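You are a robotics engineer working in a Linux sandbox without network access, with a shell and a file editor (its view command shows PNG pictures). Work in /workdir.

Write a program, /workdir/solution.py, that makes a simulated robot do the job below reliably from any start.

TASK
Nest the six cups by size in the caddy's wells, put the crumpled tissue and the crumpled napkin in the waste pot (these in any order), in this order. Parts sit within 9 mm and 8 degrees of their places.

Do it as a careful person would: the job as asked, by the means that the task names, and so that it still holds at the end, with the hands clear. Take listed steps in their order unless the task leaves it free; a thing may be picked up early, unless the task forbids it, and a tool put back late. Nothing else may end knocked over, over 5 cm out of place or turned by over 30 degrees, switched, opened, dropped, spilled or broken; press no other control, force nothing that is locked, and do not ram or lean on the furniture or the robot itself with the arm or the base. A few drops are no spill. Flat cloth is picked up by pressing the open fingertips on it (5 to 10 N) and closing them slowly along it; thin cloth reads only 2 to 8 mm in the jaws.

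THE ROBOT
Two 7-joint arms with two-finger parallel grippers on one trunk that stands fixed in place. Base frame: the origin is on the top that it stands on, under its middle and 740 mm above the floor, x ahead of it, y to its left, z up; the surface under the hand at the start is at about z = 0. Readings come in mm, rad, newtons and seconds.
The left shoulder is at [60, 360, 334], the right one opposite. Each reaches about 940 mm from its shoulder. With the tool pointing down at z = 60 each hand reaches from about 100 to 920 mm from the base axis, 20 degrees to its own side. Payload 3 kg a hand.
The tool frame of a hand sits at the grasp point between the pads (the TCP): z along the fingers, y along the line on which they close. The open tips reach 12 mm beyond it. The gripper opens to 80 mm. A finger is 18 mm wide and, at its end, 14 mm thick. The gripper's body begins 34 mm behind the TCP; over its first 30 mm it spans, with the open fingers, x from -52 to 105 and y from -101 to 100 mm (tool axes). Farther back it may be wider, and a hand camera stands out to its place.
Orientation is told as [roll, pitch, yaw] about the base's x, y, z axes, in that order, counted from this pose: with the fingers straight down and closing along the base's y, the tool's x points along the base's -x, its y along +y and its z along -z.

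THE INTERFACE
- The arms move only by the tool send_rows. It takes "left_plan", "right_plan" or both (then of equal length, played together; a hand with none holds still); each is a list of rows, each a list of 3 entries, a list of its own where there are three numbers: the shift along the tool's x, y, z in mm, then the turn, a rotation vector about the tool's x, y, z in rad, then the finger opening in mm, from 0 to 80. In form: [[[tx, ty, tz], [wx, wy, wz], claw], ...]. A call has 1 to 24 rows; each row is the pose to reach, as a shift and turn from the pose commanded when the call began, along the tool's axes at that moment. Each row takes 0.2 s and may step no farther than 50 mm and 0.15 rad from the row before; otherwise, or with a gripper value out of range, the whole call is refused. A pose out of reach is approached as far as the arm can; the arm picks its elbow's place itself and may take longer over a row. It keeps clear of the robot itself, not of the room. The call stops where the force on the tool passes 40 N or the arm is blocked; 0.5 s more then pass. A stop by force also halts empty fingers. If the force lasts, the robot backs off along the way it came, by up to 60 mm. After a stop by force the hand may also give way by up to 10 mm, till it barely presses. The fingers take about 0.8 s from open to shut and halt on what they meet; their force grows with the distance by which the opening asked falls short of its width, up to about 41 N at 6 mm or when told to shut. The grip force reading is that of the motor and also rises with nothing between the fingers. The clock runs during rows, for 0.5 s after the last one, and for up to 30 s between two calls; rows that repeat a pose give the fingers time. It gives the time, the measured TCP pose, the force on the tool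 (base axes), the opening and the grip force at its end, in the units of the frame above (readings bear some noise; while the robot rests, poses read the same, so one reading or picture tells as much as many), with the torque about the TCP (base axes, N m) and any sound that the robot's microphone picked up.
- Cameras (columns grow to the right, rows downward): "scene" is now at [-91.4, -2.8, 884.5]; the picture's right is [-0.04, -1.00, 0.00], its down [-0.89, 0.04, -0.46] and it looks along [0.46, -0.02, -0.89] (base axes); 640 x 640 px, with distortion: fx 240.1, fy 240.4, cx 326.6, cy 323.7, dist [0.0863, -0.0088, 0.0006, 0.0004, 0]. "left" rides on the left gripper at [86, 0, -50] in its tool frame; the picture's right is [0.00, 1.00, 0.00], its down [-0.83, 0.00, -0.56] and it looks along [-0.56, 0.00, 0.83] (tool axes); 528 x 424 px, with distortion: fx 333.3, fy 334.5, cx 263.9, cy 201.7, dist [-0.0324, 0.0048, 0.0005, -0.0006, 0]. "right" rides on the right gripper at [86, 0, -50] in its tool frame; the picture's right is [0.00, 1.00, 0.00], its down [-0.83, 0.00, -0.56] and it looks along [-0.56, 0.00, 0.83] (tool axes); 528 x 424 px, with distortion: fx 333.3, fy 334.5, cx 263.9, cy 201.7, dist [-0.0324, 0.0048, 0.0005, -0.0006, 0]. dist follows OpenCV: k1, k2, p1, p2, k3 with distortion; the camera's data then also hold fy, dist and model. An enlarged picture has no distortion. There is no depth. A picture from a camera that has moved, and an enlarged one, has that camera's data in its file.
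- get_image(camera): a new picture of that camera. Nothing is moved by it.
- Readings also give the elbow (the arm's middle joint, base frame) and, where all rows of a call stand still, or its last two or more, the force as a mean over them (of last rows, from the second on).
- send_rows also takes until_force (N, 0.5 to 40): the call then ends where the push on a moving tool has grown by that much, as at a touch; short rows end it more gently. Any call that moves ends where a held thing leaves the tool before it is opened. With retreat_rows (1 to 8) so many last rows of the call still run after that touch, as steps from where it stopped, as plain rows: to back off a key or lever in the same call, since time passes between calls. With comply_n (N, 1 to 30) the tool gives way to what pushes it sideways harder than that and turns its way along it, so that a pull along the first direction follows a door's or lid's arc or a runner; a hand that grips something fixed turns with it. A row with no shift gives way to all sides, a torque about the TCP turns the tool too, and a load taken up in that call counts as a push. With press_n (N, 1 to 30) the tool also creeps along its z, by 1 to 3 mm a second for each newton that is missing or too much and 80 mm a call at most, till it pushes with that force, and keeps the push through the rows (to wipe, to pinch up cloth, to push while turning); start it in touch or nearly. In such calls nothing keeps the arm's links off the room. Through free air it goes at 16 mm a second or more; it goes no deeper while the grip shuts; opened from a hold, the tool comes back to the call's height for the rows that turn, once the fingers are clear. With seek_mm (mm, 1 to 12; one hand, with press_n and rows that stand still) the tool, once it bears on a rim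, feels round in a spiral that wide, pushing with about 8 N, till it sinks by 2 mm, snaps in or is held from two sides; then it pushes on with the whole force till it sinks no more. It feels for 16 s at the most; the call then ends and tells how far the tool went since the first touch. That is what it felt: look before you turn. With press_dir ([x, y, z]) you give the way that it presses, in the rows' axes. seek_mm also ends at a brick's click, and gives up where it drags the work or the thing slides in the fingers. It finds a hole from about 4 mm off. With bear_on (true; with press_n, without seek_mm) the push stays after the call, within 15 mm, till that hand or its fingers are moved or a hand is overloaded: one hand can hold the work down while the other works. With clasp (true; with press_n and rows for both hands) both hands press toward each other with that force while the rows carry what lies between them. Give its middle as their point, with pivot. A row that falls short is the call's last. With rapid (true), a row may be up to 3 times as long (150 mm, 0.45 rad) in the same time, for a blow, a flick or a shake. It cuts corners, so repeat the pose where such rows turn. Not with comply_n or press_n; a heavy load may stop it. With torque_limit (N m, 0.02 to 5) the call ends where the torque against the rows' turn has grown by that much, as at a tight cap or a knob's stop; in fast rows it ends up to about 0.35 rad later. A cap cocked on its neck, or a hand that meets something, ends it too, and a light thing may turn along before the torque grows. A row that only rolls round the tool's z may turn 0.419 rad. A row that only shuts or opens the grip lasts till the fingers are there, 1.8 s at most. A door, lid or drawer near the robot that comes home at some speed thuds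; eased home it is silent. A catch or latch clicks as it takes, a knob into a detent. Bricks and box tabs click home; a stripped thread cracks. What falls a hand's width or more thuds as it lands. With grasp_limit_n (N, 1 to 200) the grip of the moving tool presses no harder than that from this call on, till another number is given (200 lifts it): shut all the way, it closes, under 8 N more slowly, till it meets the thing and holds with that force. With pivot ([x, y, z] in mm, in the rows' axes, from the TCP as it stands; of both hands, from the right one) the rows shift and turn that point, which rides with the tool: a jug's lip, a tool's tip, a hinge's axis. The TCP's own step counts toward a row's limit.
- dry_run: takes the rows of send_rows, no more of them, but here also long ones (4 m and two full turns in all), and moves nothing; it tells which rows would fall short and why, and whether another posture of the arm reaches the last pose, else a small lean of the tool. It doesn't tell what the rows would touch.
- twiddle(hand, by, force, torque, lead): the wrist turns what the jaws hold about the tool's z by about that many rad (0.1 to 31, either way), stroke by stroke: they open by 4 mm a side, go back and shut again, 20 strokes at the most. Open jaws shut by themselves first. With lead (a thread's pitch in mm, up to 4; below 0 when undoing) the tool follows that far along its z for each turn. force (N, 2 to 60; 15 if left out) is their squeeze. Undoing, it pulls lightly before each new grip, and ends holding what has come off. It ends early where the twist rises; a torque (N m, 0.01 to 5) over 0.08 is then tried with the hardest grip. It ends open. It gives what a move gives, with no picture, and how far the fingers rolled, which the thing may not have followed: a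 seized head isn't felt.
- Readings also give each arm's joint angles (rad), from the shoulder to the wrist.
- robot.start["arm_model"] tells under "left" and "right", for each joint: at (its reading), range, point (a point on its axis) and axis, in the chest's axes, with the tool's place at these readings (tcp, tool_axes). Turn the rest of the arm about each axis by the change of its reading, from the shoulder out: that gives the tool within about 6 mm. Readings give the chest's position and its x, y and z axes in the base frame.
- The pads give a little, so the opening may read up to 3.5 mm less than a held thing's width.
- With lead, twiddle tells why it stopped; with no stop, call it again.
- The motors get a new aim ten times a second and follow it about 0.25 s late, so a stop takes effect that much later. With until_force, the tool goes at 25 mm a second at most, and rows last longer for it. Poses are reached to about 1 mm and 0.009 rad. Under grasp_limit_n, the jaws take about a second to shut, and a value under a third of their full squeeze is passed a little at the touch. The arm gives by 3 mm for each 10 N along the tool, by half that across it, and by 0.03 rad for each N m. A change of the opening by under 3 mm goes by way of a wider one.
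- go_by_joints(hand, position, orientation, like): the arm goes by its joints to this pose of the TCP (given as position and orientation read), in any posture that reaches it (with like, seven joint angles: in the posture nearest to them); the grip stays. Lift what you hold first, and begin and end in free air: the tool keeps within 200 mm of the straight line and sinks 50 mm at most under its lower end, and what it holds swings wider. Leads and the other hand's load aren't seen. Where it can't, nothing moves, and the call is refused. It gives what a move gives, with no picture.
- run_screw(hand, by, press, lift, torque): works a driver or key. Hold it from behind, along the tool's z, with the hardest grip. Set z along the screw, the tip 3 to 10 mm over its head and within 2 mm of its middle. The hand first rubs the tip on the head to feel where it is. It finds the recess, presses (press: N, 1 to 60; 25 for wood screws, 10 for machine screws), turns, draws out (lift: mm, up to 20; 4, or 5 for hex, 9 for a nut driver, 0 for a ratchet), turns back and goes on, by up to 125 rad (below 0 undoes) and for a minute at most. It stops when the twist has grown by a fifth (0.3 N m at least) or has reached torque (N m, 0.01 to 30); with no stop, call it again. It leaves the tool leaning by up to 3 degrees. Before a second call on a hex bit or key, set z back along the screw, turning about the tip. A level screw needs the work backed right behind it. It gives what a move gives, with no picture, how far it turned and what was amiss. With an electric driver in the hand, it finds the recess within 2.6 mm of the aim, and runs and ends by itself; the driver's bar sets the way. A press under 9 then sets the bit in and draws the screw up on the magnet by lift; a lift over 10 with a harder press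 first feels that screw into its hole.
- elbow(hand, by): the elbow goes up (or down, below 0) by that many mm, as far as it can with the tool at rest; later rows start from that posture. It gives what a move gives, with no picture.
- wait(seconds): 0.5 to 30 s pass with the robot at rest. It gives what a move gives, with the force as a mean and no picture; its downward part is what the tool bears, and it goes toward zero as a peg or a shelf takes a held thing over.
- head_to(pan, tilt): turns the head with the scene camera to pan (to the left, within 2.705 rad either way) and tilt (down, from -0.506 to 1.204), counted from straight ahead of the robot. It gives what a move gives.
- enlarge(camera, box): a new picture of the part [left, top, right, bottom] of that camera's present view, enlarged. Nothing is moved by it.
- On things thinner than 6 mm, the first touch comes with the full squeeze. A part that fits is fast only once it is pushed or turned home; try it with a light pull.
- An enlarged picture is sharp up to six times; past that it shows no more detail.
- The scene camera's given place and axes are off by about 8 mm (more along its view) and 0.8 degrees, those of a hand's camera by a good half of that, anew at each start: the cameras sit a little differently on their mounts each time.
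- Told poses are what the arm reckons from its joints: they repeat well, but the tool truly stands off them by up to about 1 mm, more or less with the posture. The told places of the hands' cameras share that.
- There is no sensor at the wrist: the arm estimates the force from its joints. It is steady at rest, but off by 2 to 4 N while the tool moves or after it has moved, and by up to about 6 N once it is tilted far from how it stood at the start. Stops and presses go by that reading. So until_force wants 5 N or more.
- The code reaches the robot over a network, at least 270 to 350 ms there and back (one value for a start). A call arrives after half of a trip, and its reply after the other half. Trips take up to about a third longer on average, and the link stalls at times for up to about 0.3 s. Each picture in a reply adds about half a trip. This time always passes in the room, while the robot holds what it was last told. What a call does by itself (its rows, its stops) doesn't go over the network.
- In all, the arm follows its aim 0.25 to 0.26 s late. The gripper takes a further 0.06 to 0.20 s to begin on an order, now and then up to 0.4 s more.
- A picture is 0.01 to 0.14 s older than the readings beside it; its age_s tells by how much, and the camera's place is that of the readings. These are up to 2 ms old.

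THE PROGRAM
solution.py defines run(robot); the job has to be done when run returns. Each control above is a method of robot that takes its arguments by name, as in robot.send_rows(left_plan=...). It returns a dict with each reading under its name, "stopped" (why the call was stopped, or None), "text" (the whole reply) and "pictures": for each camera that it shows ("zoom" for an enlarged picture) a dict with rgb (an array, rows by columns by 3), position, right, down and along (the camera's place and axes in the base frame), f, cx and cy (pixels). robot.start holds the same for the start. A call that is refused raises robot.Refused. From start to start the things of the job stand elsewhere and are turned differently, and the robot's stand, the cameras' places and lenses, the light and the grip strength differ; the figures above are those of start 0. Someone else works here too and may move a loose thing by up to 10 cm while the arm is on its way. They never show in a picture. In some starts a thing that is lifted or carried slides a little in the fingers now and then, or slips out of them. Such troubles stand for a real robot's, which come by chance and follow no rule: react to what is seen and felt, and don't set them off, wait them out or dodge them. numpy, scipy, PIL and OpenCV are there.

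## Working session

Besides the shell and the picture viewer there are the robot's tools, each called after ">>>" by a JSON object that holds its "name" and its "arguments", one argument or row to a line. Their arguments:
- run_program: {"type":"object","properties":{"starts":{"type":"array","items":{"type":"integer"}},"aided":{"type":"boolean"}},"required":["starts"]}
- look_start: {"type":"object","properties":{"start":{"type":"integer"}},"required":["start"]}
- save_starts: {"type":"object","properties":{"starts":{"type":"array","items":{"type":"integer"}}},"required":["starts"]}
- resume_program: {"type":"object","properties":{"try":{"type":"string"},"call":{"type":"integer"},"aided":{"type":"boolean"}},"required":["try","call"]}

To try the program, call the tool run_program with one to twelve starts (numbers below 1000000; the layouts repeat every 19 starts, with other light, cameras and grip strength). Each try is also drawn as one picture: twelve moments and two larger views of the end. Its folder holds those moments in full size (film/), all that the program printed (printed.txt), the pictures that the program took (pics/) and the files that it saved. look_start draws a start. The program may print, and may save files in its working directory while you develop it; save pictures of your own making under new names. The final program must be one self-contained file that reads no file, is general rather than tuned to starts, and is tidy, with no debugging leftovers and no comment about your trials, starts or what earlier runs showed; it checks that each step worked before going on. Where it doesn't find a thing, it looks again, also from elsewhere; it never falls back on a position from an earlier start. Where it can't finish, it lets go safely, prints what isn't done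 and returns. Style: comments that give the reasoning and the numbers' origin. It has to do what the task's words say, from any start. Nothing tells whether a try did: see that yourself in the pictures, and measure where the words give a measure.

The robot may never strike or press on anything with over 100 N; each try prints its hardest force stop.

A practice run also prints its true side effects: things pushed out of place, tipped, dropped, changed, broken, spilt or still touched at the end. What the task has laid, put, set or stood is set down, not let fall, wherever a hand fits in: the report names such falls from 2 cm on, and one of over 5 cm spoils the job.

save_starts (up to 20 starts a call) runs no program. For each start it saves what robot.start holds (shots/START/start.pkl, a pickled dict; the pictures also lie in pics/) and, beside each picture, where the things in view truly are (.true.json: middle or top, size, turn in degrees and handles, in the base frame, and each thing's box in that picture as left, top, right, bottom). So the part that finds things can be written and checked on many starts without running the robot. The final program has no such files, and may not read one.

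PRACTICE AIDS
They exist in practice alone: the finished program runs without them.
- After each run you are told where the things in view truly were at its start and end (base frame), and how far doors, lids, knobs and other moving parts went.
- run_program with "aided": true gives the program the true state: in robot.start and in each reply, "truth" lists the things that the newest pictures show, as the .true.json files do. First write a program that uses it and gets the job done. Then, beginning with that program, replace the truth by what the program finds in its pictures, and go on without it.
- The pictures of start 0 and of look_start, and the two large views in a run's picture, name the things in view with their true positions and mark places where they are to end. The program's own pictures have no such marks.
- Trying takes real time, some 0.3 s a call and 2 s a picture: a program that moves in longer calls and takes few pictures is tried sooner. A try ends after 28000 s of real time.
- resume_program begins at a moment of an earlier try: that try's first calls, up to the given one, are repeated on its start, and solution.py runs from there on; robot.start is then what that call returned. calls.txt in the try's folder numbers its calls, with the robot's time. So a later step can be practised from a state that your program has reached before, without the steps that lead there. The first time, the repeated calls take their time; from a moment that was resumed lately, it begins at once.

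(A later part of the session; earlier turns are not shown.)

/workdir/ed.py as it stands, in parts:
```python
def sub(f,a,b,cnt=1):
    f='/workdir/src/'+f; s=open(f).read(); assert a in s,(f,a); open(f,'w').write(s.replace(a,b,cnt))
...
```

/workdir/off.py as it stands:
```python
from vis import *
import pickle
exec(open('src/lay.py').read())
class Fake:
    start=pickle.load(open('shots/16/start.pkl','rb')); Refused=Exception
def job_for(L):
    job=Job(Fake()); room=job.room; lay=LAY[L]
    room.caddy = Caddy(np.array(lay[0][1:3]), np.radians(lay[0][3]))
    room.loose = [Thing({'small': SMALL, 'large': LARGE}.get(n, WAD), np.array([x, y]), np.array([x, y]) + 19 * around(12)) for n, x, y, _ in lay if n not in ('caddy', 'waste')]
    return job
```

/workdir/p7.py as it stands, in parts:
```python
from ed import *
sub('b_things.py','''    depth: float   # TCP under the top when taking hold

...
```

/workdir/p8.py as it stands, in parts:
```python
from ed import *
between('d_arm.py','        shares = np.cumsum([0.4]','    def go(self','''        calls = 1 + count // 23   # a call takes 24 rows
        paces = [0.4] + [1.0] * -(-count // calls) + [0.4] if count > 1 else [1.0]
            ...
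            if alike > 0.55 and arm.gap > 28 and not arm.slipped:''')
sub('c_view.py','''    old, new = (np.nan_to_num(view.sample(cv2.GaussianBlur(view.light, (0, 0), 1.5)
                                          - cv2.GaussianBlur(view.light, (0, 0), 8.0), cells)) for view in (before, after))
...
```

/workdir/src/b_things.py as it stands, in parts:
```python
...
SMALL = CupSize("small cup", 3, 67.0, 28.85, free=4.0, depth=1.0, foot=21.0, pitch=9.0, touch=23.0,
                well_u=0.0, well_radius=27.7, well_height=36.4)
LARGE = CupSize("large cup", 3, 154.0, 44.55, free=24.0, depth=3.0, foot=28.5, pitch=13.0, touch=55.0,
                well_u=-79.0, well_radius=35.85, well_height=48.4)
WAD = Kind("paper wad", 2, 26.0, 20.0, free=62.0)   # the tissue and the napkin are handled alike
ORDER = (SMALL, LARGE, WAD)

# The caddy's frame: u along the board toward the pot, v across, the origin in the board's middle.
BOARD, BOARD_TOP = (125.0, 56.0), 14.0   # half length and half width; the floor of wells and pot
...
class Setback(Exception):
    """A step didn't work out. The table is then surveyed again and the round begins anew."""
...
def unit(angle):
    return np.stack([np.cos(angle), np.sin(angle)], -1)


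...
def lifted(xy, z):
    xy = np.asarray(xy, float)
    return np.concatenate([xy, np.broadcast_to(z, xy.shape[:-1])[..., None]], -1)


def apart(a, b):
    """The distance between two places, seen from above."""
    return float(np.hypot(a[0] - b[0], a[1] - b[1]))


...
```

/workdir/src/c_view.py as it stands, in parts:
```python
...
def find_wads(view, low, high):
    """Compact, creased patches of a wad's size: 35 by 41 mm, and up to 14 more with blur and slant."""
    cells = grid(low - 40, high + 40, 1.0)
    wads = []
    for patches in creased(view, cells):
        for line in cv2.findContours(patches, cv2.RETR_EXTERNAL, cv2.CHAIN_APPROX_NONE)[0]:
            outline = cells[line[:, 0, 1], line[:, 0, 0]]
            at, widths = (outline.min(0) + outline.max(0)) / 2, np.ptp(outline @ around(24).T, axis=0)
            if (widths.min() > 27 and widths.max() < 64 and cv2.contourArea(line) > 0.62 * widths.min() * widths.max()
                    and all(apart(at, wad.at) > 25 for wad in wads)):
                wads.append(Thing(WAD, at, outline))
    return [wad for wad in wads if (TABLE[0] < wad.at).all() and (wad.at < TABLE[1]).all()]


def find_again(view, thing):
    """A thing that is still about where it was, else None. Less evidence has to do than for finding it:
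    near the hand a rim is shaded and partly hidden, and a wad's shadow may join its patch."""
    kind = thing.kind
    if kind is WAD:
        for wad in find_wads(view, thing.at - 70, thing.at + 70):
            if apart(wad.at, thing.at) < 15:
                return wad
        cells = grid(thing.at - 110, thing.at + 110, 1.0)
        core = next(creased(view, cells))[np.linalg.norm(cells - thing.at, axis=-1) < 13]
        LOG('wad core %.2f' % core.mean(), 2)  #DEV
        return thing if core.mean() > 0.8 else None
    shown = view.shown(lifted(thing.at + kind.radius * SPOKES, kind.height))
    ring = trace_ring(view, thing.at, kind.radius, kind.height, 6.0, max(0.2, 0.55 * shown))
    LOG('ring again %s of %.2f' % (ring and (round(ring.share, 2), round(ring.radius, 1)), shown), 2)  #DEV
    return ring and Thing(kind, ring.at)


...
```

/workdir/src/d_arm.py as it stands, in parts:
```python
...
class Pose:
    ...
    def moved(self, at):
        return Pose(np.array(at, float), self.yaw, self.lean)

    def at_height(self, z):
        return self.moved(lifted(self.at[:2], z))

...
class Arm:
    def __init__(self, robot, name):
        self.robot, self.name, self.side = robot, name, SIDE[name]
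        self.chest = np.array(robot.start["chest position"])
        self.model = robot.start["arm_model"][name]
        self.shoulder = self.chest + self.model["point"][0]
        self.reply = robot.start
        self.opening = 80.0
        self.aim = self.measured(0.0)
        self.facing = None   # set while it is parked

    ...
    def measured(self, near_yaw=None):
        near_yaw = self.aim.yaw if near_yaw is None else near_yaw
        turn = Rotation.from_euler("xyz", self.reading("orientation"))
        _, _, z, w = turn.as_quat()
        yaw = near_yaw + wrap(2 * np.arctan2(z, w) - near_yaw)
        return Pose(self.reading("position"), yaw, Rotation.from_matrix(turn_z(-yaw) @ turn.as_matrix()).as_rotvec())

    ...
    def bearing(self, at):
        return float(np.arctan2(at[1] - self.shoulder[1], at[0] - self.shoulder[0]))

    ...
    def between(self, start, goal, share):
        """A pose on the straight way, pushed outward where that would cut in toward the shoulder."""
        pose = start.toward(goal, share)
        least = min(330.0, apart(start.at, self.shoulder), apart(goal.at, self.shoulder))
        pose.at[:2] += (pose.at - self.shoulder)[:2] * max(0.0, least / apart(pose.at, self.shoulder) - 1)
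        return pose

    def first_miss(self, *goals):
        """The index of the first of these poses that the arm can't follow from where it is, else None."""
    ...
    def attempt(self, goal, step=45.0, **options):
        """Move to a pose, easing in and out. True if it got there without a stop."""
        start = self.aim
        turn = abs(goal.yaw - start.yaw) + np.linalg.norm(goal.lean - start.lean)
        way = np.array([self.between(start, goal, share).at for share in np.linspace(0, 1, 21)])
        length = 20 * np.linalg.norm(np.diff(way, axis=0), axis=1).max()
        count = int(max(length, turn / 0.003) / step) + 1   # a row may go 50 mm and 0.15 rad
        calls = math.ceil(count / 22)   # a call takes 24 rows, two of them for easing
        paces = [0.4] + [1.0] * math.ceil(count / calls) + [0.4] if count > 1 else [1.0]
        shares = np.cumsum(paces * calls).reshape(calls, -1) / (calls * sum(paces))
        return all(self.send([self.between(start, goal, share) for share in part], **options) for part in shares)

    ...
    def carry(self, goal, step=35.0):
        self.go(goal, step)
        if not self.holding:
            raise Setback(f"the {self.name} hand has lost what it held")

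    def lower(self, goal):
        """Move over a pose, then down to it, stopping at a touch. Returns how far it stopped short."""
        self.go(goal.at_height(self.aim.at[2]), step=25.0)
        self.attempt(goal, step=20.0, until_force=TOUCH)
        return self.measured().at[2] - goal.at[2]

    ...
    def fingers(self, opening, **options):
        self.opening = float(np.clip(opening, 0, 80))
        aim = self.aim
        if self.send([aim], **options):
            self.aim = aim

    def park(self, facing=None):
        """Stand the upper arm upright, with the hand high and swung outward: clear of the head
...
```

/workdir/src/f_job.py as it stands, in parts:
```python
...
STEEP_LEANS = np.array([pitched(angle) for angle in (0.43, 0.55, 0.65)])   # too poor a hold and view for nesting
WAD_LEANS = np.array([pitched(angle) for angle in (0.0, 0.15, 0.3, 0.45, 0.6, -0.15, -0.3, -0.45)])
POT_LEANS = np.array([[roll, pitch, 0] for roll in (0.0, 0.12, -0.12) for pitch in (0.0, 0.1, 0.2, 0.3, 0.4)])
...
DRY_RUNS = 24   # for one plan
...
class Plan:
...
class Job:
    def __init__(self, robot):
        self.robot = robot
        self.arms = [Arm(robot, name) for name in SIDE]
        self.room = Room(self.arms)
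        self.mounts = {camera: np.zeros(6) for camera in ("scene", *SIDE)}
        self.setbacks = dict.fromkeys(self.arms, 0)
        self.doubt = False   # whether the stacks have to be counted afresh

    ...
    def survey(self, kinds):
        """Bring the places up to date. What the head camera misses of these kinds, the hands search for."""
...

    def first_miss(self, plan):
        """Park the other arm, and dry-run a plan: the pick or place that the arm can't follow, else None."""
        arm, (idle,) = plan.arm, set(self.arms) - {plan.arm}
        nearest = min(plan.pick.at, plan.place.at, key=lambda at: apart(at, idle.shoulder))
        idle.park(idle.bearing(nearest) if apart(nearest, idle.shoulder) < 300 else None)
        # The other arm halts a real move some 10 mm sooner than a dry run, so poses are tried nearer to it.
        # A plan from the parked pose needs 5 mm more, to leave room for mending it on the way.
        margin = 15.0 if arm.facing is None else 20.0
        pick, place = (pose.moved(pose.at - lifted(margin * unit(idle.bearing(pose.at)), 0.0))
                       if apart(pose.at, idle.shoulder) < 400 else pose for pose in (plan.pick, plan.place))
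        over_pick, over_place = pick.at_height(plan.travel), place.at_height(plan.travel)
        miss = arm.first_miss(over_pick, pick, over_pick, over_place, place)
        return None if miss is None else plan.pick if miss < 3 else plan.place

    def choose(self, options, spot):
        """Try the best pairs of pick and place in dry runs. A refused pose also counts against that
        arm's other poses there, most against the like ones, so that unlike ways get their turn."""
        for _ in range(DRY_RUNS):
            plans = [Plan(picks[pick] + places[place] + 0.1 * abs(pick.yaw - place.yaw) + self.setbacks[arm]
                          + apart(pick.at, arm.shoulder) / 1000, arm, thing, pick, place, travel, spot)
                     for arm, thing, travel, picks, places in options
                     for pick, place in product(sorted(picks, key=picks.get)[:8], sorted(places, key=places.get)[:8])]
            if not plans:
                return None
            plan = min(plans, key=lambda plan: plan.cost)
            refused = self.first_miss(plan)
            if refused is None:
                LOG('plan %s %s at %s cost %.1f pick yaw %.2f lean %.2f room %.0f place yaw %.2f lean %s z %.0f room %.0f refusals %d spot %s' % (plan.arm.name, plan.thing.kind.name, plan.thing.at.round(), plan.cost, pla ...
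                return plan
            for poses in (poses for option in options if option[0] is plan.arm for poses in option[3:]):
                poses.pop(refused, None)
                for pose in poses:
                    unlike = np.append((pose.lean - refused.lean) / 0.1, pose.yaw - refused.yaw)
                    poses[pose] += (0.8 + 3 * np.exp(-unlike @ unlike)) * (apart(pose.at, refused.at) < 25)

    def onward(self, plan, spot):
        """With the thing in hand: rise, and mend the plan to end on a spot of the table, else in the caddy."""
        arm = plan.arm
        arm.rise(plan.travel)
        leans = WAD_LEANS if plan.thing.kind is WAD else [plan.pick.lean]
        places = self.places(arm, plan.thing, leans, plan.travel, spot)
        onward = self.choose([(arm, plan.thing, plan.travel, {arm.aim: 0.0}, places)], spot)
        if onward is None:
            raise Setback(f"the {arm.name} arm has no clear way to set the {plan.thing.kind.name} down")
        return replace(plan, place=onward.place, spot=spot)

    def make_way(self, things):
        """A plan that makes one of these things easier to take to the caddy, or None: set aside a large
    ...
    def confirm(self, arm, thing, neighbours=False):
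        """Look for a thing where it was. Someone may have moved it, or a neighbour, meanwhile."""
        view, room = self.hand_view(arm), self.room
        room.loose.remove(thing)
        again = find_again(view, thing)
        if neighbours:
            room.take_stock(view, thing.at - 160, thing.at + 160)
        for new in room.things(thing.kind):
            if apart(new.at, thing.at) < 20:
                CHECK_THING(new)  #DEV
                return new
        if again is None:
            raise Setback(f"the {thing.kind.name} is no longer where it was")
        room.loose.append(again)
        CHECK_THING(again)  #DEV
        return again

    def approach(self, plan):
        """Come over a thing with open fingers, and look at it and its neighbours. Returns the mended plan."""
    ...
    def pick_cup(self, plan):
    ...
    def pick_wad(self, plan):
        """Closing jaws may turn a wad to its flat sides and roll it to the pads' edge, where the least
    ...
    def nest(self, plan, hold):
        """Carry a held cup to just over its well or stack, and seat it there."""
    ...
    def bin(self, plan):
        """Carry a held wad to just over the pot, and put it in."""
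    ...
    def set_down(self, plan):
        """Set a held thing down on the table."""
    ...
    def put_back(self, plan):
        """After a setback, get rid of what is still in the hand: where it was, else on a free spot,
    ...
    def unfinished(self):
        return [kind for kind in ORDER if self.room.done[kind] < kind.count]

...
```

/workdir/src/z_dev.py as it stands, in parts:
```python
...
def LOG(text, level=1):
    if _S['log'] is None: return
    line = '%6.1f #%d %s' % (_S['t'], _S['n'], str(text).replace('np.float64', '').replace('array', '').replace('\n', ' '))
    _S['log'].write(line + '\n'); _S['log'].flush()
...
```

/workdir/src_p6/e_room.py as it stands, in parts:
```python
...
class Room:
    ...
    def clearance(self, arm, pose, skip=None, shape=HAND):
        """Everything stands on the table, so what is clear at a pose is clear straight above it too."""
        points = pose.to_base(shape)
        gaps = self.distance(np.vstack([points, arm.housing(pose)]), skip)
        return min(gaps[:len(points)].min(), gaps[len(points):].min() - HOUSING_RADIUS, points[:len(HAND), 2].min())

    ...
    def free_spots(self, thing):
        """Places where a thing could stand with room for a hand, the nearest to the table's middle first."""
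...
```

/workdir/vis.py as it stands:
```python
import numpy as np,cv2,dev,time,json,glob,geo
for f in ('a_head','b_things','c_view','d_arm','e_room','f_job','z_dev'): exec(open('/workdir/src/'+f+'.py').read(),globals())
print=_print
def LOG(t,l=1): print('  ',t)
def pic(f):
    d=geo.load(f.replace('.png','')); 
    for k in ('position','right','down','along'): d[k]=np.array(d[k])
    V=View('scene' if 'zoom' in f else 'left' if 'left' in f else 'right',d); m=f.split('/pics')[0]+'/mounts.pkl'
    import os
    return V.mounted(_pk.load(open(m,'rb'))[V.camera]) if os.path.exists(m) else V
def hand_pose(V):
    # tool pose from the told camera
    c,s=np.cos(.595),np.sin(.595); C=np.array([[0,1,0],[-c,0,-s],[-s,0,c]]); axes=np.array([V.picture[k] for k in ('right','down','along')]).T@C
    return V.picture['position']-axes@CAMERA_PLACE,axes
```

```bash
cd /workdir && cat -n src/f_job.py | sed -n 300,560p; cat src/z_dev.py; cat lg.sh; cat ed.py
```

```text
   300	        """Come over a thing with open fingers, and look at it and its neighbours. Returns the mended plan."""
   301	        arm, kind = plan.arm, plan.thing.kind
   302	        arm.opening = kind.free
   303	        over = plan.pick.at_height(plan.travel)
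   304	        arm.go(over)
   305	        if over.lean[1] < 0:   # what is straight under the hand would then be out of the picture
   306	            back = (plan.travel - kind.height) * np.tan(over.lean[1]) * unit(over.yaw)
   307	            arm.attempt(over.moved(over.at + lifted(back, 0.0)))
   308	        thing = self.confirm(arm, plan.thing, neighbours=True)
   309	        if kind is WAD or self.room.clearance(arm, plan.pick, thing) < 6:   # only now is a wad's width well seen
   310	            plan = self.plan([thing], [arm], plan.spot)
   311	            if plan is None:
   312	                raise Setback(f"there is no room round the {kind.name}")
   313	        arm.go(plan.pick.moved(lifted(thing.at, plan.travel)))
   314	        return self.take_aim(replace(plan, thing=thing))
   315	
   316	    def take_aim(self, plan):
   317	        """Look at the thing with the fingertips 14 mm over a wad or 28 over a cup.
   318	        Returns the plan, with the thing's place as seen from there."""
   319	        arm, kind = plan.arm, plan.thing.kind
   320	        arm.go(plan.pick.moved(lifted(plan.thing.at, kind.height + (26 if kind is WAD else 40))), step=25.0)
   321	        thing = self.confirm(arm, plan.thing)
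   322	        return replace(plan, thing=thing, pick=plan.pick.moved(lifted(thing.at, plan.pick.at[2])))
   323	
   324	    def see_hold(self, arm, hold):
   325	        """See how far the cup has slid down the fingers.
   326	        Returns the hold, and the picture with cup and fingers left out."""
   327	        size, tcp, view = hold.size, arm.measured().at, self.picture(arm)
   328	        rim = tcp + ((hold.rim or size.height) - hold.hang) * UP
   329	        seen = hold.rim and find_held_rim(view, size, rim)
   330	        LOG('hold slid %s gap %.1f' % (seen and round(rim[2] - seen, 1), arm.gap), 2)  #DEV
   331	        if seen and abs(rim[2] - seen) > 2:   # less is the measurement's own scatter
   332	            hold, rim = replace(hold, hang=hold.hang + rim[2] - seen), lifted(rim[:2], seen)
   333	        CHECK_HOLD(size, tcp + (size.height - hold.hang) * UP, tcp - hold.hang * UP)  #DEV
   334	        view.hide(cone(tcp - hold.hang * UP, size.foot + 1.5, rim, size.radius + 3))
   335	        return hold, arm.hide_fingers(view)
   336	
   337	    def pick_cup(self, plan):
   338	        arm, size = plan.arm, plan.thing.kind
   339	        if arm.lower(plan.pick) > 3:
   340	            raise Setback(f"the fingers don't get down into the {size.name}")
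   341	        arm.fingers(size.touch + SPREAD)
   342	        if not arm.holding:
   343	            raise Setback(f"the fingers are not in the {size.name}")
   344	        # The spread fingers have centred the cup on themselves; it still stands on the table.
   345	        # At a steep lean the camera is right over the rim's near side, and can't tell its height.
   346	        pose, steep = arm.measured(), plan.pick.lean[1] >= STEEP_LEANS[0, 1]
   347	        rim = None if steep else find_held_rim(self.picture(arm), size, lifted(pose.at[:2], size.height))
   348	        LOG('spread gap %.1f bias %s' % (arm.gap, rim and rim - size.height), 2)  #DEV
   349	        hold = Hold(size, pose.at[2], rim if rim and abs(rim - size.height) < 7 else None)
   350	        # The next look is taken just off the table, where a poor hold would do no harm.
   351	        arm.carry(pose.at_height(pose.at[2] + 15), step=10.0)
   352	        hold, _ = self.see_hold(arm, hold)
   353	        if hold.hang > pose.at[2] + 5:
   354	            arm.lower(plan.pick)
   355	            raise Setback(f"the {size.name} slides off the fingers")
   356	        return hold
   357	
   358	    def pick_wad(self, plan):
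   359	        """Closing jaws may turn a wad to its flat sides and roll it to the pads' edge, where the least
   360	        slide would lose it. It is then taken anew where it has settled. Returns the mended plan."""
   361	        arm = plan.arm
   362	        for _ in range(3):
   363	            if arm.lower(plan.pick) > 4:
   364	                raise Setback("the fingers don't get down beside the wad")
   365	            before = self.picture(arm)
   366	            arm.fingers(0.0, grasp_limit_n=WAD_GRIP_N)
   367	            alike = likeness(before, self.picture(arm), lifted(plan.thing.at, WAD.height / 2))
   368	            LOG('wad gap %.1f alike %.2f %s' % (arm.gap, alike, CHECK_GRIP(arm)), 2)  #DEV
   369	            # A wad that has kept its place scores about 0.9, a rolled one 0.2. Through its middle it reads 31 or more.
   370	            if alike > 0.55 and arm.gap > 28 and not arm.slipped:
   371	                return plan
   372	            arm.fingers(WAD.free)
   373	            plan = self.take_aim(plan)
   374	        raise Setback("the wad is not well in the jaws")
   375	
   376	    # ----- Setting down -----
   377	
   378	    def see_mouth(self, view, size, near):
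   379	        """The middle of the ring that the cup is to enter. None if the caddy has been moved."""
   380	        radius, top = self.room.mouth(size)
   381	        ring = trace_ring(view, near, radius, top, 6.0)
   382	        LOG('mouth %s' % (ring and (ring.at.round(1), (ring.at - near).round(1), round(ring.radius - radius, 2), round(ring.share, 2)),), 2)  #DEV
   383	        if ring and abs(ring.radius - radius) < 1.5:
   384	            return ring.at
   385	
   386	    def refind_caddy(self, plan):
   387	        """With a thing in hand: find the caddy again, and a pose for setting the thing down in it."""
   388	        room = self.room
   389	        plan.arm.rise(plan.travel)
   390	        room.caddy = find_caddy(self.hand_view(plan.arm), room.caddy.at - 130, room.caddy.at + 130) or room.caddy
   391	        return self.onward(plan, None)
   392	
   393	    def nest(self, plan, hold):
   394	        """Carry a held cup to just over its well or stack, and seat it there."""
   395	        arm, size, room = plan.arm, hold.size, self.room
   396	        for _ in range(3):
   397	            arm.carry(plan.place.at_height(plan.travel))
   398	            hold, view = self.see_hold(arm, hold)
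   399	            mouth = self.see_mouth(view, size, room.caddy.place(size.well_u))
   400	            if mouth is not None:
   401	                arm.carry(plan.place.moved(lifted(mouth, room.mouth(size)[1] + 12 + hold.hang)), step=25.0)
   402	                # From here the cup hides half of the mouth, so this look only tells that it is still there.
   403	                hold, view = self.see_hold(arm, hold)
   404	                again = self.see_mouth(view, size, mouth)
   405	                if again is not None and apart(again, mouth) < 4:
   406	                    return self.seat(arm, size, plan.place.moved(lifted(mouth, room.seat(size) + hold.hang)))
   407	            plan = self.refind_caddy(plan)
   408	        raise Setback(f"the place for the {size.name} is not to be seen")
   409	
   410	    def seat(self, arm, size, home):
   411	        """Lower the cup home by touch, let go, and check that the stack has grown by one nested cup."""
   412	        room = self.room
   413	        # Aiming 1 mm under the seat keeps the push small, though a stop comes 0.25 s late.
   414	        short = arm.lower(home.at_height(home.at[2] - 1))
   415	        LOG('seated short %.1f force %s' % (short, arm.reading('force')), 2)  #DEV
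   416	        if short > 17:   # on the well's edge it would be 22, on a rim 57
   417	            raise Setback(f"the {size.name} doesn't go into its place")
   418	        # The walls rub before a cup is home: by up to 3 mm a small one, which does no harm, and 5 a large one.
   419	        if size is LARGE and short > 5:
   420	            arm.press(SEATING_N)
   421	            LOG('pressed z %.1f to %.1f force %s' % (arm.measured().at[2], arm.measured().at[2] - home.at[2] + 1, arm.reading('force')), 2)  #DEV
   422	        arm.fingers(size.free)
   423	        arm.go(arm.aim.at_height(room.seat(size) + size.height + 90), step=25.0)
   424	        if count_stack(self.hand_view(arm), size, room.caddy.place(size.well_u)) != room.done[size] + 1:
   425	            raise Setback(f"the {size.name} isn't seen in its stack")
   426	        room.done[size] += 1
   427	
   428	    def bin(self, plan):
   429	        """Carry a held wad to just over the pot, and put it in."""
   430	        arm = plan.arm
   431	        for _ in range(3):
   432	            arm.carry(plan.place.at_height(plan.travel))
   433	            plan = self.refind_caddy(plan)
   434	            arm.carry(plan.place.at_height(plan.travel))
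   435	            before = self.picture(arm)
   436	            arm.attempt(plan.place.at_height(POT_TOP + 40), step=25.0)
   437	            # A wad that slips out from here on may well land in the pot; the check at the end will tell.
   438	            if arm.slipped or pot_in_place(self.hand_view(arm), self.room.caddy):
   439	                return self.leave_in_pot(plan, before)
   440	        raise Setback("the waste pot is not to be seen")
   441	
   442	    def leave_in_pot(self, plan, before):
   443	        """Lower the wad as far as the fingers fit, let go, and check that it has stayed in the pot."""
   444	        arm, room = plan.arm, self.room
   445	        # A finger is 14.5 thick up to 6 behind the TCP and then gains 0.66 a mm. Opened by 4, both
   446	        # have to fit the pot's 90 with 4 to spare, or they would wedge and lift the caddy.
   447	        slim, spare = POT_TOP - 6, (86 - 4 - arm.gap) / 2 - 14.5
   448	        short = arm.lower(plan.place.at_height(max(plan.place.at[2], slim - max(spare, 0) / 0.66)))
   449	        LOG('pot gap %.1f z %.1f short %.1f' % (arm.gap, arm.aim.at[2], short))  #DEV
   450	        # With the TCP under the pot's top, the wad that hangs below it is surely inside.
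   451	        if short > 3 and arm.aim.at[2] > POT_TOP and not arm.slipped:
   452	            raise Setback("the wad has caught on the pot's edge")
   453	        arm.fingers(arm.gap + 4)
   454	        arm.rise(slim + 3)
   455	        arm.fingers(52.0)   # with only their slim ends in the pot, the fingers can clear the wad's creases
   456	        arm.go(plan.place.at_height(plan.travel), step=20.0)
   457	        change = pot_change(before, self.picture(arm), room.caddy)
   458	        arm.fingers(0.0, grasp_limit_n=WAD_GRIP_N)
   459	        if arm.holding or change < 400:   # a wad covers 1000 mm²
   460	            raise Setback("the wad hasn't stayed in the pot")
   461	        room.done[WAD] += 1
   462	
   463	    def set_down(self, plan):
   464	        """Set a held thing down on the table."""
   465	        arm, place = plan.arm, plan.place
   466	        arm.carry(place.at_height(plan.travel))
   467	        arm.carry(place.at_height(place.at[2] + 25), step=25.0)
   468	        if arm.lower(place.at_height(place.at[2] - 1)) > 13:   # a thing can't have slid by more
   469	            raise Setback(f"something is under the {plan.thing.kind.name}")
   470	        arm.fingers(plan.thing.kind.free)
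   471	        self.room.loose.append(replace(plan.thing, at=plan.spot))
   472	
   473	    def put_back(self, plan):
   474	        """After a setback, get rid of what is still in the hand: where it was, else on a free spot,
   475	        and at worst on whatever is straight below."""
   476	        arm = plan.arm
   477	        for spot in [plan.thing.at, *self.room.free_spots(plan.thing)[:6:2]]:
   478	            with suppress(Setback):
   479	                if arm.holding:
   480	                    self.set_down(self.onward(plan, spot))
   481	            if arm.opening == plan.thing.kind.free:
   482	                return
   483	        if arm.holding:
   484	            arm.lower(arm.aim.at_height(plan.pick.at[2]))
   485	            arm.fingers(plan.thing.kind.free)
   486	
   487	    def move(self, plan):
   488	        """Pick a thing up and take it where the plan says. Whatever happens, the hand ends empty."""
   489	        arm, kind = plan.arm, plan.thing.kind
   490	        try:
   491	            plan, hold = (self.pick_wad(plan), None) if kind is WAD else (plan, self.pick_cup(plan))
   492	        except Setback:
   493	            arm.fingers(kind.free)
   494	            raise
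   495	        self.room.loose.remove(plan.thing)
   496	        try:
   497	            arm.carry(arm.aim.at_height(plan.travel), step=30.0)
   498	            if plan.spot is not None:
   499	                self.set_down(plan)
   500	            elif kind is WAD:
   501	                self.bin(plan)
   502	            else:
   503	                self.nest(plan, hold)
   504	        except Setback:
   505	            LOG('carry setback: %s' % (__import__('sys').exc_info()[1],))  #DEV
   506	            self.doubt = kind is not WAD
   507	            self.put_back(plan)
   508	            raise
   509	
   510	    # ----- The whole -----
   511	
   512	    def one_round(self, kind, failures):
   513	        # Cups that aren't accounted for could be hit; wads are too low for that.
   514	        self.survey({SMALL, LARGE, kind})
   515	        things = self.room.things(kind)
   516	        if not things:
   517	            raise Setback(f"no further {kind.name} is to be seen")
   518	        # What has gone wrong twice in a row may well go better from another place.
   519	        plan = (failures in (2, 4) and self.make_way(things)) or self.plan(things, self.arms) or self.make_way(things)
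   520	        if plan is None:
   521	            raise Setback(f"no arm has a clear way to a {kind.name}")
   522	        try:
   523	            self.move(self.approach(plan))
   524	        except Setback:
   525	            self.setbacks[plan.arm] += 0.3   # in time the other arm gets a turn
   526	            raise
   527	
   528	    def unfinished(self):
   529	        return [kind for kind in ORDER if self.room.done[kind] < kind.count]
   530	
   531	    def work(self):
   532	        calibrated, checked, failures = False, False, 0
   533	        for _ in range(ROUNDS):
   534	            try:
   535	                if not calibrated:
   536	                    self.calibrate()
   537	                    calibrated = True
   538	                if self.unfinished():
   539	                    self.one_round(self.unfinished()[0], failures)
   540	                else:
   541	                    self.find_caddy()
   542	                    self.recount()
   543	                    checked = not self.unfinished()
   544	                failures = 0
   545	            except Setback as why:
   546	                print(f"Setback: {why}.")
   547	                failures += 1
   548	            if checked or failures == PATIENCE:
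   549	                break
   550	        for arm in self.arms:
   551	            arm.park()
   552	        for kind in self.unfinished():
   553	            print(f"Not done: only {self.room.done[kind]} of the {kind.count} {kind.name}s are in the caddy.")
   554	        print("The job is done." if checked else "The job could not be finished and checked.")
   555	
   556	
   557	def run(robot):
   558	    robot = SPY(robot)  #DEV
   559	    Job(robot).work()

import pickle as _pk
_S = {'t': 0.0, 'truth': [], 'n': 0, 'log': open('log.txt', 'w') if __name__ != 'vis' else None}
def LOG(text, level=1):
    if _S['log'] is None: return
    line = '%6.1f #%d %s' % (_S['t'], _S['n'], str(text).replace('np.float64', '').replace('array', '').replace('\n', ' '))
    _S['log'].write(line + '\n'); _S['log'].flush()
_print = print
def print(*a):
    LOG(' '.join(map(str, a))); _print(*a)
class SPY:
    def __init__(s, r): s.r, s.start, s.Refused = r, r.start, r.Refused
    def __getattr__(s, n):
        def f(**k):
            _S['n'] += 1
            rep = getattr(s.r, n)(**k)
            _S['t'] = rep.get('time_s', _S['t'])
            if rep.get('truth'):
                _S['truth'] = rep['truth'] + ([o for o in _S['truth'] if o not in rep['truth']] if n == 'enlarge' and _S.get('last') == 'enlarge' else [])
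            _S['last'] = n
            if n in ('get_image', 'enlarge'):
                import sys; fr = sys._getframe(); tags = []
                while fr: tags.append(fr.f_code.co_name); fr = fr.f_back
                p = list(rep['pictures'].values())[0]
                _S.setdefault('pics', []).append(dict(n=_S['n'], position=p['position'], cx=p['cx'], tags=tags[1:7], truth=rep.get('truth'), rep={a: b for a, b in rep.items() if a not in ('pictures', 'truth', 'text')}))
                _pk.dump(_S['pics'], open('pics.pkl', 'wb'))
            if rep.get('stopped') and 'as much as was asked' not in rep['stopped']: LOG('STOP %s %s' % (n, rep['stopped']))
            if 'thud' in rep.get('text', '') or 'ound' in rep.get('text', '').replace('round', ''): LOG('TEXT ' + rep['text'][:300])
            return rep
        return f
def _near(kind, at):
    key = {'small cup': 'small', 'large cup': 'large', 'paper wad': 'crumpled', 'caddy': 'caddy'}[kind]
    c = [o for o in _S['truth'] if key in o['name']]
    return min(c, key=lambda o: apart(o['centre'], at)) if c else None
def CHECK_THING(t):
    o = _near(t.kind.name, t.at)
    LOG('seen %s %s err %s' % (t.kind.name, t.at.round(1), o and (t.at - o['centre'][:2]).round(1)), 2)
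def CHECK_ROOM(room):
    o = _near('caddy', room.caddy.at)
    out = 'survey caddy %s %.0f err %s' % (room.caddy.at.round(), np.degrees(wrap(room.caddy.yaw)), o and ((room.caddy.at - o['centre'][:2]).round(), round(np.degrees(wrap(room.caddy.yaw - np.radians(o['yaw']))), 1)))
    for t in room.loose:
        o = _near(t.kind.name, t.at); out += ' %s%s%s' % (t.kind.name[0], t.at.round().astype(int), 'e%.0f' % apart(o['centre'], t.at) if o else '')
    LOG(out)
def CHECK_HOLD(size, rim, foot):
    o = _near(size.name, rim)
    if o and abs(o['centre'][2] - (rim + foot)[2] / 2) < 40: LOG('   true: mid err %s tilt %s (seen %.1f) foot z err %.1f' % (((rim + foot) / 2 - o['centre']).round(1), o['tilt'], np.degrees(apart(rim, foot) / size.height), foot[2] - o['foot_top_z'][0]), 2)
def CHECK_SWING(arm, pose):
    turn, shift, out = np.eye(3), arm.chest, []
    for angle, at, point, axis in zip(arm.reading("joint angles"), arm.model["at"], arm.model["point"], arm.model["axis"]):
        place = turn @ point + shift; out.append(place)
        turn = turn @ Rotation.from_rotvec((angle - at) * np.array(axis)).as_matrix()
        shift = place - turn @ point
    axis = pose.axes[:, 2]; back = pose.at - WRIST_BACK * axis; m, r = arm.wrist(pose) - back, out[5] - back
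    _S.setdefault('swing', []).append((_S['n'], arm.side, *pose.at, pose.yaw, pose.lean[1], np.linalg.norm(m + back - arm.shoulder), np.arctan2(np.cross(m, r) @ axis, m @ r), *arm.reading("joint angles"), *out[3]))
    np.save('swing.npy', np.array(_S['swing']))
def CHECK_GRIP(arm):
    p = arm.measured(); o = _near('paper wad', p.at)
    if not o: return ''
    t = p.to_tool(np.array(o['centre']))
    return 'true %s [%3.0f %3.0f y%4.0f t%3.0f] lean %.2f z %.1f' % (o['name'][9:], t[0], t[2], (o['yaw'] - np.degrees(p.yaw) + 90) % 180 - 90, o['tilt'], p.lean[1], p.at[2])
#!/bin/bash
# lg.sh RUN [extra grep -v]
grep -v "score\|contrast\|survey\|short r\|short l\|wall ${2:+\|$2}" runs/$1/log.txt | cut -c1-${W:-170}

def sub(f,a,b,cnt=1):
    f='/workdir/src/'+f; s=open(f).read(); assert a in s,(f,a); open(f,'w').write(s.replace(a,b,cnt))
def between(f,a,b,new):
    f='/workdir/src/'+f; s=open(f).read(); i=s.index(a); j=s.index(b,i); open(f,'w').write(s[:i]+new+s[j:])
```

```bash
cd /workdir && rm -rf src_p8 && cp -r src src_p8 && cat > p9.py <<'EOF'
from ed import *
sub('c_view.py', 'if apart(wad.at, thing.at) < 15:', 'if apart(wad.at, thing.at) < SAME:')
sub('c_view.py', 'return thing if core.mean() > 0.8 else None', 'return thing if core.mean() > 0.95 else None')
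sub('c_view.py', 'all(apart(at, wad.at) > 25 for wad in wads)', 'all(apart(at, wad.at) > SAME for wad in wads)')
sub('b_things.py', 'ORDER = (SMALL, LARGE, WAD)\n', 'ORDER = (SMALL, LARGE, WAD)\nSAME = 25.0   # sightings nearer than this are of one thing, as the smallest is 35 wide\n')
sub('f_job.py', 'if apart(new.at, thing.at) < 20:', 'if apart(new.at, thing.at) < SAME:')
sub('f_job.py', '(0.0, 0.15, 0.3, 0.45, 0.6, -0.15, -0.3, -0.45)', '(0.0, 0.15, 0.3, 0.45, 0.6, 0.75, -0.15, -0.3, -0.45)')
sub('f_job.py', "        self.setbacks = dict.fromkeys(self.arms, 0)\n", "        self.mishaps = []   # each arm and pose at which a move has failed since the last good round\n")
between('f_job.py', '    def first_miss(self, plan):', '    def onward(', '''    def first_miss(self, plan):
        """Park the other arm, and dry-run a plan: the pick or place that the arm can't follow, else None."""
        arm, (idle,) = plan.arm, set(self.arms) - {plan.arm}
        nearest = min(plan.pick.at, plan.place.at, key=lambda at: apart(at, idle.shoulder))
        idle.park(idle.bearing(nearest) if apart(nearest, idle.shoulder) < 300 else None)

        def with_margin(pose):
            """Either arm's foot halts a real move some 10 mm sooner than a dry run, so poses are tried nearer
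            to it. A plan from the parked pose needs 5 mm more, to leave room for mending it on the way."""
            extra = 0.0 if arm.facing is None else 5.0
            for near, within, margin in ((idle, 400, 15.0), (arm, 220, 8.0)):
                if pose is not arm.aim and apart(pose.at, near.shoulder) < within:
                    return pose.moved(pose.at - lifted((margin + extra) * unit(near.bearing(pose.at)), 0.0))
            return pose

        pick, place = with_margin(plan.pick), with_margin(plan.place)
        over_pick, over_place = pick.at_height(plan.travel), place.at_height(plan.travel)
        miss = arm.first_miss(over_pick, pick, over_pick, over_place, place)
        return None if miss is None else plan.pick if miss < 3 else plan.place

    def choose(self, options, spot):
        """Try the best pairs of pick and place in dry runs. A pose that is refused or has failed also counts
        against that arm's other poses there, most against the like ones, so that unlike ways get their turn."""
        def shun(arm, bad):
            for poses in (poses for option in options if option[0] is arm for poses in option[3:]):
                poses.pop(bad, None)
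                for pose in poses:
                    unlike = np.append((pose.lean - bad.lean) / 0.1, pose.yaw - bad.yaw)
                    poses[pose] += (0.8 + 3 * np.exp(-unlike @ unlike)) * (apart(pose.at, bad.at) < SAME)

        for mishap in self.mishaps:
            shun(*mishap)
        for _ in range(DRY_RUNS):
            plans = [Plan(picks[pick] + places[place] + 0.1 * abs(pick.yaw - place.yaw)
                          + apart(pick.at, arm.shoulder) / 1000, arm, thing, pick, place, travel, spot)
                     for arm, thing, travel, picks, places in options
                     for pick, place in product(sorted(picks, key=picks.get)[:8], sorted(places, key=places.get)[:8])]
            if not plans:
                return None
            plan = min(plans, key=lambda plan: plan.cost)
            refused = self.first_miss(plan)
            if refused is None:
                LOG('plan %s %s at %s cost %.1f pick yaw %.2f lean %.2f room %.0f place yaw %.2f lean %s z %.0f room %.0f refusals %d spot %s' % (plan.arm.name, plan.thing.kind.name, plan.thing.at.round(), plan.cost, plan.pick.yaw, plan.pick.lean[1], self.room.clearance(plan.arm, plan.pick, plan.thing), plan.place.yaw, plan.place.lean[:2].round(2), plan.place.at[2], self.room.clearance(plan.arm, plan.place, plan.thing), _, spot))  #DEV
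                return plan
            shun(plan.arm, refused)

''')
sub('f_job.py', '''        return replace(plan, thing=thing, pick=plan.pick.moved(lifted(thing.at, plan.pick.at[2])))
''', '''        pick = plan.pick.moved(lifted(thing.at, plan.pick.at[2]))
        if self.room.clearance(arm, pick, thing) < 0:
            raise Setback(f"there is no room round the {kind.name}")
        return replace(plan, thing=thing, pick=pick)
''')
between('f_job.py', '    def put_back(self, plan):', '    def unfinished(self):', '''    def put_back(self, plan):
        """After a setback, get rid of what is still in the hand: on a free spot, where the next try is easier,
        else where it was, and at worst on whatever is straight below."""
        arm = plan.arm
        for spot in [*self.room.free_spots(plan.thing)[:6:2], plan.thing.at]:
            with suppress(Setback):
                if arm.holding:
                    self.set_down(self.onward(plan, spot))
            if arm.opening == plan.thing.kind.free:
                return
        if arm.holding:
            arm.lower(arm.aim.at_height(plan.pick.at[2]))
            arm.fingers(plan.thing.kind.free)

    def move(self, plan):
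        """Pick a thing up and take it where the plan says. Whatever happens, the hand ends empty."""
        arm, kind, taken = plan.arm, plan.thing.kind, False
        try:
            plan = self.approach(plan)
            plan, hold = (self.pick_wad(plan), None) if kind is WAD else (plan, self.pick_cup(plan))
            self.room.loose.remove(plan.thing)
            taken = True
            arm.carry(arm.aim.at_height(plan.travel), step=30.0)
            if plan.spot is not None:
                self.set_down(plan)
            elif kind is WAD:
                self.bin(plan)
            else:
                self.nest(plan, hold)
        except Setback:
            LOG('move setback: %s' % (__import__('sys').exc_info()[1],))  #DEV
            self.mishaps.append((arm, arm.goal))
            if taken:
                self.doubt = kind is not WAD
                self.put_back(plan)
            else:
                arm.fingers(kind.free)
            raise

    # ----- The whole -----

    def one_round(self, kind, failures):
        # Cups that aren't accounted for could be hit; wads are too low for that.
        self.survey({SMALL, LARGE, kind})
        if kind not in self.unfinished()[:1]:   # a recount has changed what comes next
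            return
        things = self.room.things(kind)
        if not things:
            raise Setback(f"no further {kind.name} is to be seen")
        # What has gone wrong twice in a row may well go better from another place.
        plan = (failures in (2, 4) and self.make_way(things)) or self.plan(things, self.arms) or self.make_way(things)
        if plan is None:
            raise Setback(f"no arm has a clear way to a {kind.name}")
        self.move(plan)

''')
sub('f_job.py', '                failures = 0\n            except', '                failures, self.mishaps = 0, []\n            except')
sub('d_arm.py', "        self.aim = self.measured(0.0)\n", "        self.aim = self.goal = self.measured(0.0)   # where it is told to be, and where it was last sent\n")
sub('d_arm.py', "        start = self.aim\n        turn = abs(goal.yaw", "        start, self.goal = self.aim, goal\n        turn = abs(goal.yaw")
EOF
python3 p9.py && python3 build.py && python3 lint.py; cat t35.py; ls runs | tail -15; cat show.py
```

```text
1526 lines
undefined set()
unused ['__getattr__']
attrs set()
longest 257
from off import *
import time
import vis; vis.LOG=lambda t,l=1: None
for L in range(19):
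    job=job_for(L); room=job.room; job.first_miss=lambda plan: None; out=[]; t=time.time()
    for kind in ORDER:
        while room.done[kind]<kind.count:
            plan=job.plan(room.things(kind),job.arms)
            if plan is None:
                plan=job.make_way(room.things(kind))
                if plan is None: out.append('FAIL'); room.loose.remove(room.things(kind)[0]); room.done[kind]+=1; continue
                out.append('(way %s %.0f)'%(plan.thing.kind.name[0],plan.cost)); room.loose.remove(plan.thing); room.loose.append(replace(plan.thing,at=plan.spot,outline=plan.spot+19*around(12))); continue
            out.append('%s%s%.0f'%(plan.arm.name[0].upper(),kind.name[0],plan.cost)); room.loose.remove(plan.thing); room.done[kind]+=1
    print(L,' '.join(out),'%.0fs'%(time.time()-t))
052_start221
052_start4
052_start9
053_start216
053_start218
053_start219
053_start220
053_start222
053_start224
053_start226
053_start233
053_start236
053_start240
053_start259
053_start278
"""python3 show.py RUN COLS n n n … : pictures by the log's call numbers"""
import sys,pickle,glob,json,numpy as np,mont
def files(run):
    P=pickle.load(open(run+'/pics.pkl','rb')); F=[f for f in sorted(glob.glob(run+'/pics/*.json'),key=lambda f:int(f.split('/')[-1].split('_')[0])) if '/000_' not in f and 'true' not in f]
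    out={}; j=0
    for p in P:
        while j<len(F):
            d=json.load(open(F[j])); j+=1
            if np.allclose(d['position'],p['position'],atol=.2) and abs(d['cx']-p['cx'])<.2: p['file']=F[j-1].replace('.json','.png'); out[p['n']]=p; break
    return out
if __name__=='__main__':
    run=glob.glob('runs/'+sys.argv[1])[0]; P=files(run)
    fs=[P[max(k for k in P if k<=int(n))]['file'] for n in sys.argv[3:]]; print(fs); mont.mont(fs,cols=int(sys.argv[2]),w=528)
```

```bash
cd /workdir && python3 t35.py 2>&1 | tail -20; grep -n "#2[0-3][0-9] " runs/053_start219/log.txt | cut -c1-170 | head -40; python3 show.py 053_start219 2 221 212
```

```text
0 Rs0 Ls1 Ls3 Rl0 Ll1 Rl1 Lp9 Lp9 4s
1 Ls1 Ls2 Ls17 Rl0 Ll1 Ll2 Lp9 Rp11 4s
2 Ls1 Ls1 Ls17 Rl0 Ll0 Rl1 Lp7 Lp8 4s
3 Ls1 Ls1 Ls1 Rl0 Ll0 Rl4 Lp7 Rp14 4s
4 Rs1 Rs1 Ls2 Ll0 Rl1 Rl1 Lp12 Lp11 4s
5 Ls1 Ls1 Ls36 Ll0 Ll1 Rl1 Lp20 Lp24 4s
6 Rs0 Ls1 Ls1 Ll1 Ll1 Rl4 Rp7 Rp8 4s
7 Rs0 Rs1 Ls1 Rl0 Ll1 Rl11 Lp7 Lp7 4s
8 Ls1 Ls2 Ls3 Rl1 Ll2 Rl18 Lp8 Lp9 4s
9 Ls0 Ls1 Ls5 Rl0 Rl1 Ll1 Lp8 Lp8 4s
10 Rs1 Rs1 Ls2 Rl0 Ll1 Rl2 Lp7 Rp16 4s
11 Ls1 Ls3 Ls5 Rl0 Ll1 Rl2 Rp6 Lp7 4s
12 Ls1 Ls1 Ls19 Ll1 Rl2 Rl16 Lp6 Rp12 4s
13 Rs1 Rs1 Ls1 Rl0 Rl2 Rl21 Lp7 Lp7 4s
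14 Ls1 Ls1 Ls24 Ll1 Ll1 Rl2 Lp7 Rp8 4s
15 Rs1 Rs1 Ls2 Rl1 Ll2 Rl3 Lp8 Rp14 4s
16 Ls1 Ls1 Ls26 Ll1 Ll1 Rl3 Rp9 Rp8 4s
17 Ls0 Rs1 Ls7 Rl1 Rl1 Rl22 Lp7 Lp9 4s
18 Rs1 Rs1 Ls3 Rl0 Rl1 Rl1 Lp9 Lp9 4s
120: 403.4 #200 plan left large cup at [204. 186.] cost 4.7 pick yaw -0.79 lean 0.30 room 66 place yaw -1.57 lean [0.  0.3] z 191 room 30 refusals 2 spot None
121: 408.6 #202 ring again ((0.8), (44.8)) of 1.00
122: 408.6 #202 seen large cup [205.4 186.5] err None
123: 413.4 #205 ring again ((0.69), (45.0)) of 0.64
124: 413.4 #205 seen large cup [207.3 186.5] err None
125: 423.4 #209 rim contrast 1.59
126: 423.4 #209 spread gap 52.8 bias 4.0
127: 425.7 #211 rim contrast 1.61
128: 425.7 #211 hold slid -1.5 gap 53.1
129: 431.7 #214 rim contrast 1.68
130: 431.7 #214 hold slid -1.0 gap 53.5
131: 431.7 #214 mouth (([361.2,  40.2]), ([-2.9,  1.2]), (-0.25), (0.46))
132: 433.4 #216 rim contrast 1.67
133: 433.4 #216 hold slid 0.0 gap 53.5
134: 433.4 #216 mouth (([361.4,  40. ]), ([ 0.2, -0.2]), (0.0), (0.44))
135: 442.3 #218 short left goal [361.2  40.2 191.3] now [362.1  39.5 194.8]: stopped in row 10 (left hand): the force on the tool changed by as much as was asked; the com
136: 442.3 #218 seated short 3.5 force [ 2.4 -0.8  2.4]
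137: 446.0 #221 carry setback: the large cup isn't seen in its stack
138: 446.0 #221 Setback: the large cup isn't seen in its stack.
139: 452.9 #225 caddy score scene 1.08
140: 461.3 #228 stack off [-0.3  1.4] rim over [19.9 10.9  1.9]
141: 461.3 #228 recount small cup 3
142: 473.8 #234 stack off [-1.3  1.6] rim over [29.7 16.7  3.7]
143: 473.8 #234 recount large cup 3
144: 480.3 #238 caddy score scene 1.08
145: 480.3 #238 survey caddy [367. -40.] -88 err None p[404 279] p[ 208 -308]
146: 480.3 #238 Setback: no further large cup is to be seen.
['runs/053_start219/pics/262_left.png', 'runs/053_start219/pics/251_left.png']
```

View /workdir/m.png

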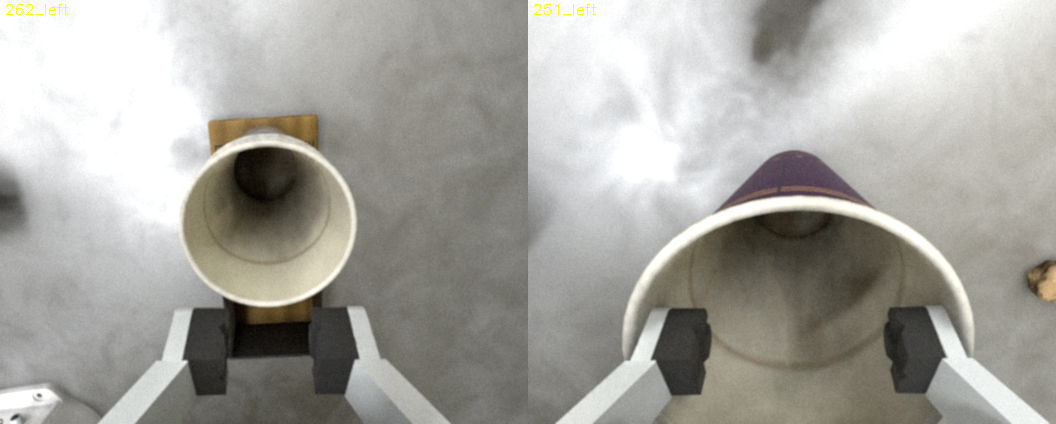

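```bash
cd /workdir && cat off.py | head -40; ls *.py | tr '\n' ' '; grep -l count_stack t*.py
```

```text
from vis import *
import pickle
exec(open('src/lay.py').read())
class Fake:
    start=pickle.load(open('shots/16/start.pkl','rb')); Refused=Exception
def job_for(L):
    job=Job(Fake()); room=job.room; lay=LAY[L]
    room.caddy = Caddy(np.array(lay[0][1:3]), np.radians(lay[0][3]))
    room.loose = [Thing({'small': SMALL, 'large': LARGE}.get(n, WAD), np.array([x, y]), np.array([x, y]) + 19 * around(12)) for n, x, y, _ in lay if n not in ('caddy', 'waste')]
    return job
build.py dev.py ds.py e1.py e2.py e3.py e4.py e5.py e6.py e7.py e8.py e9.py ed.py exp_base.py geo.py lint.py mont.py off.py p1.py p2.py p3.py p4.py p5.py p6.py p7.py p8.py p9.py show.py solution.py t1.py t10.py t11.py t12.py t13.py t14.py t15.py t16.py t17.py t18.py t19.py t2.py t20.py t21.py t22.py t23.py t24.py t25.py t26.py t27.py t28.py t29.py t3.py t30.py t31.py t32.py t33.py t34.py t35.py t36.py t4.py t5.py t6.py t7.py t8.py t9.py vis.py x1.py x10.py x11.py x12.py x2.py x3.py x4.py x5.py x6.py x7.py x7b.py x8.py x8b.py x9.py x_plan.py t21.py
```

```bash
cd /workdir && cat vis.py; cat t21.py; cat t36.py | head -40
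```

```text
import numpy as np,cv2,dev,time,json,glob,geo
for f in ('a_head','b_things','c_view','d_arm','e_room','f_job','z_dev'): exec(open('/workdir/src/'+f+'.py').read(),globals())
print=_print
def LOG(t,l=1): print('  ',t)
def pic(f):
    d=geo.load(f.replace('.png','')); 
    for k in ('position','right','down','along'): d[k]=np.array(d[k])
    V=View('scene' if 'zoom' in f else 'left' if 'left' in f else 'right',d); m=f.split('/pics')[0]+'/mounts.pkl'
    import os
    return V.mounted(_pk.load(open(m,'rb'))[V.camera]) if os.path.exists(m) else V
def hand_pose(V):
    # tool pose from the told camera
    c,s=np.cos(.595),np.sin(.595); C=np.array([[0,1,0],[-c,0,-s],[-s,0,c]]); axes=np.array([V.picture[k] for k in ('right','down','along')]).T@C
    return V.picture['position']-axes@CAMERA_PLACE,axes
from vis import *
import show,sys
for run in ('018_start0','018_start9','021_start17'):
    P=show.files('runs/'+run)
    for p in P.values():
        cad=[o for o in p['truth'] if 'caddy' in o['name']]
        if not cad: continue
        c=Caddy(np.array(cad[0]['centre'][:2]),np.radians(cad[0]['yaw']))
        if 'bin' in p['tags'] and 'refind_caddy' not in p['tags'] and 'look_from' not in p['tags']:
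            V=pic(p['file']); print(p['file'],pot_in_place(V,c),pot_in_place(V,Caddy(c.place(25),c.yaw)),pot_in_place(V,Caddy(c.place(-25),c.yaw)),pot_in_place(V,Caddy(c.place(0,10),c.yaw)))
        if 'leave_stack' in p['tags'] or ('bin' in p['tags'] and 'look_from' in p['tags']):
            V=pic(p['file']); print(p['file'],[count_stack(V,s,c.place(s.well_u)) for s in (SMALL,LARGE)],sorted(o['centre'][2] for o in p['truth'] if 'used' in o['name'] and apart(o['centre'],c.at)<90))
import glob,json,mont
F=sorted(glob.glob('runs/050_start221/pics/*right.png'),key=lambda f:int(f.split('/')[-1].split('_')[0]))
L=open('runs/050_start221/printed.txt').read().splitlines()
F=[f for f in F if '/000_' not in f]
print(len(F))
# pictures per trial: off, (where, off), (off if not lost), where
idx={};k=0
for i,l in enumerate(L):
    idx[i]=k; k+=1+2*(i%2)+(0 if 'LOST' in l else 1)+1
print(k)
mont.mont([F[idx[i]] for i in (1,40,42,10,32,33,25,4,2)],cols=3,w=440,gain=1.5)
```

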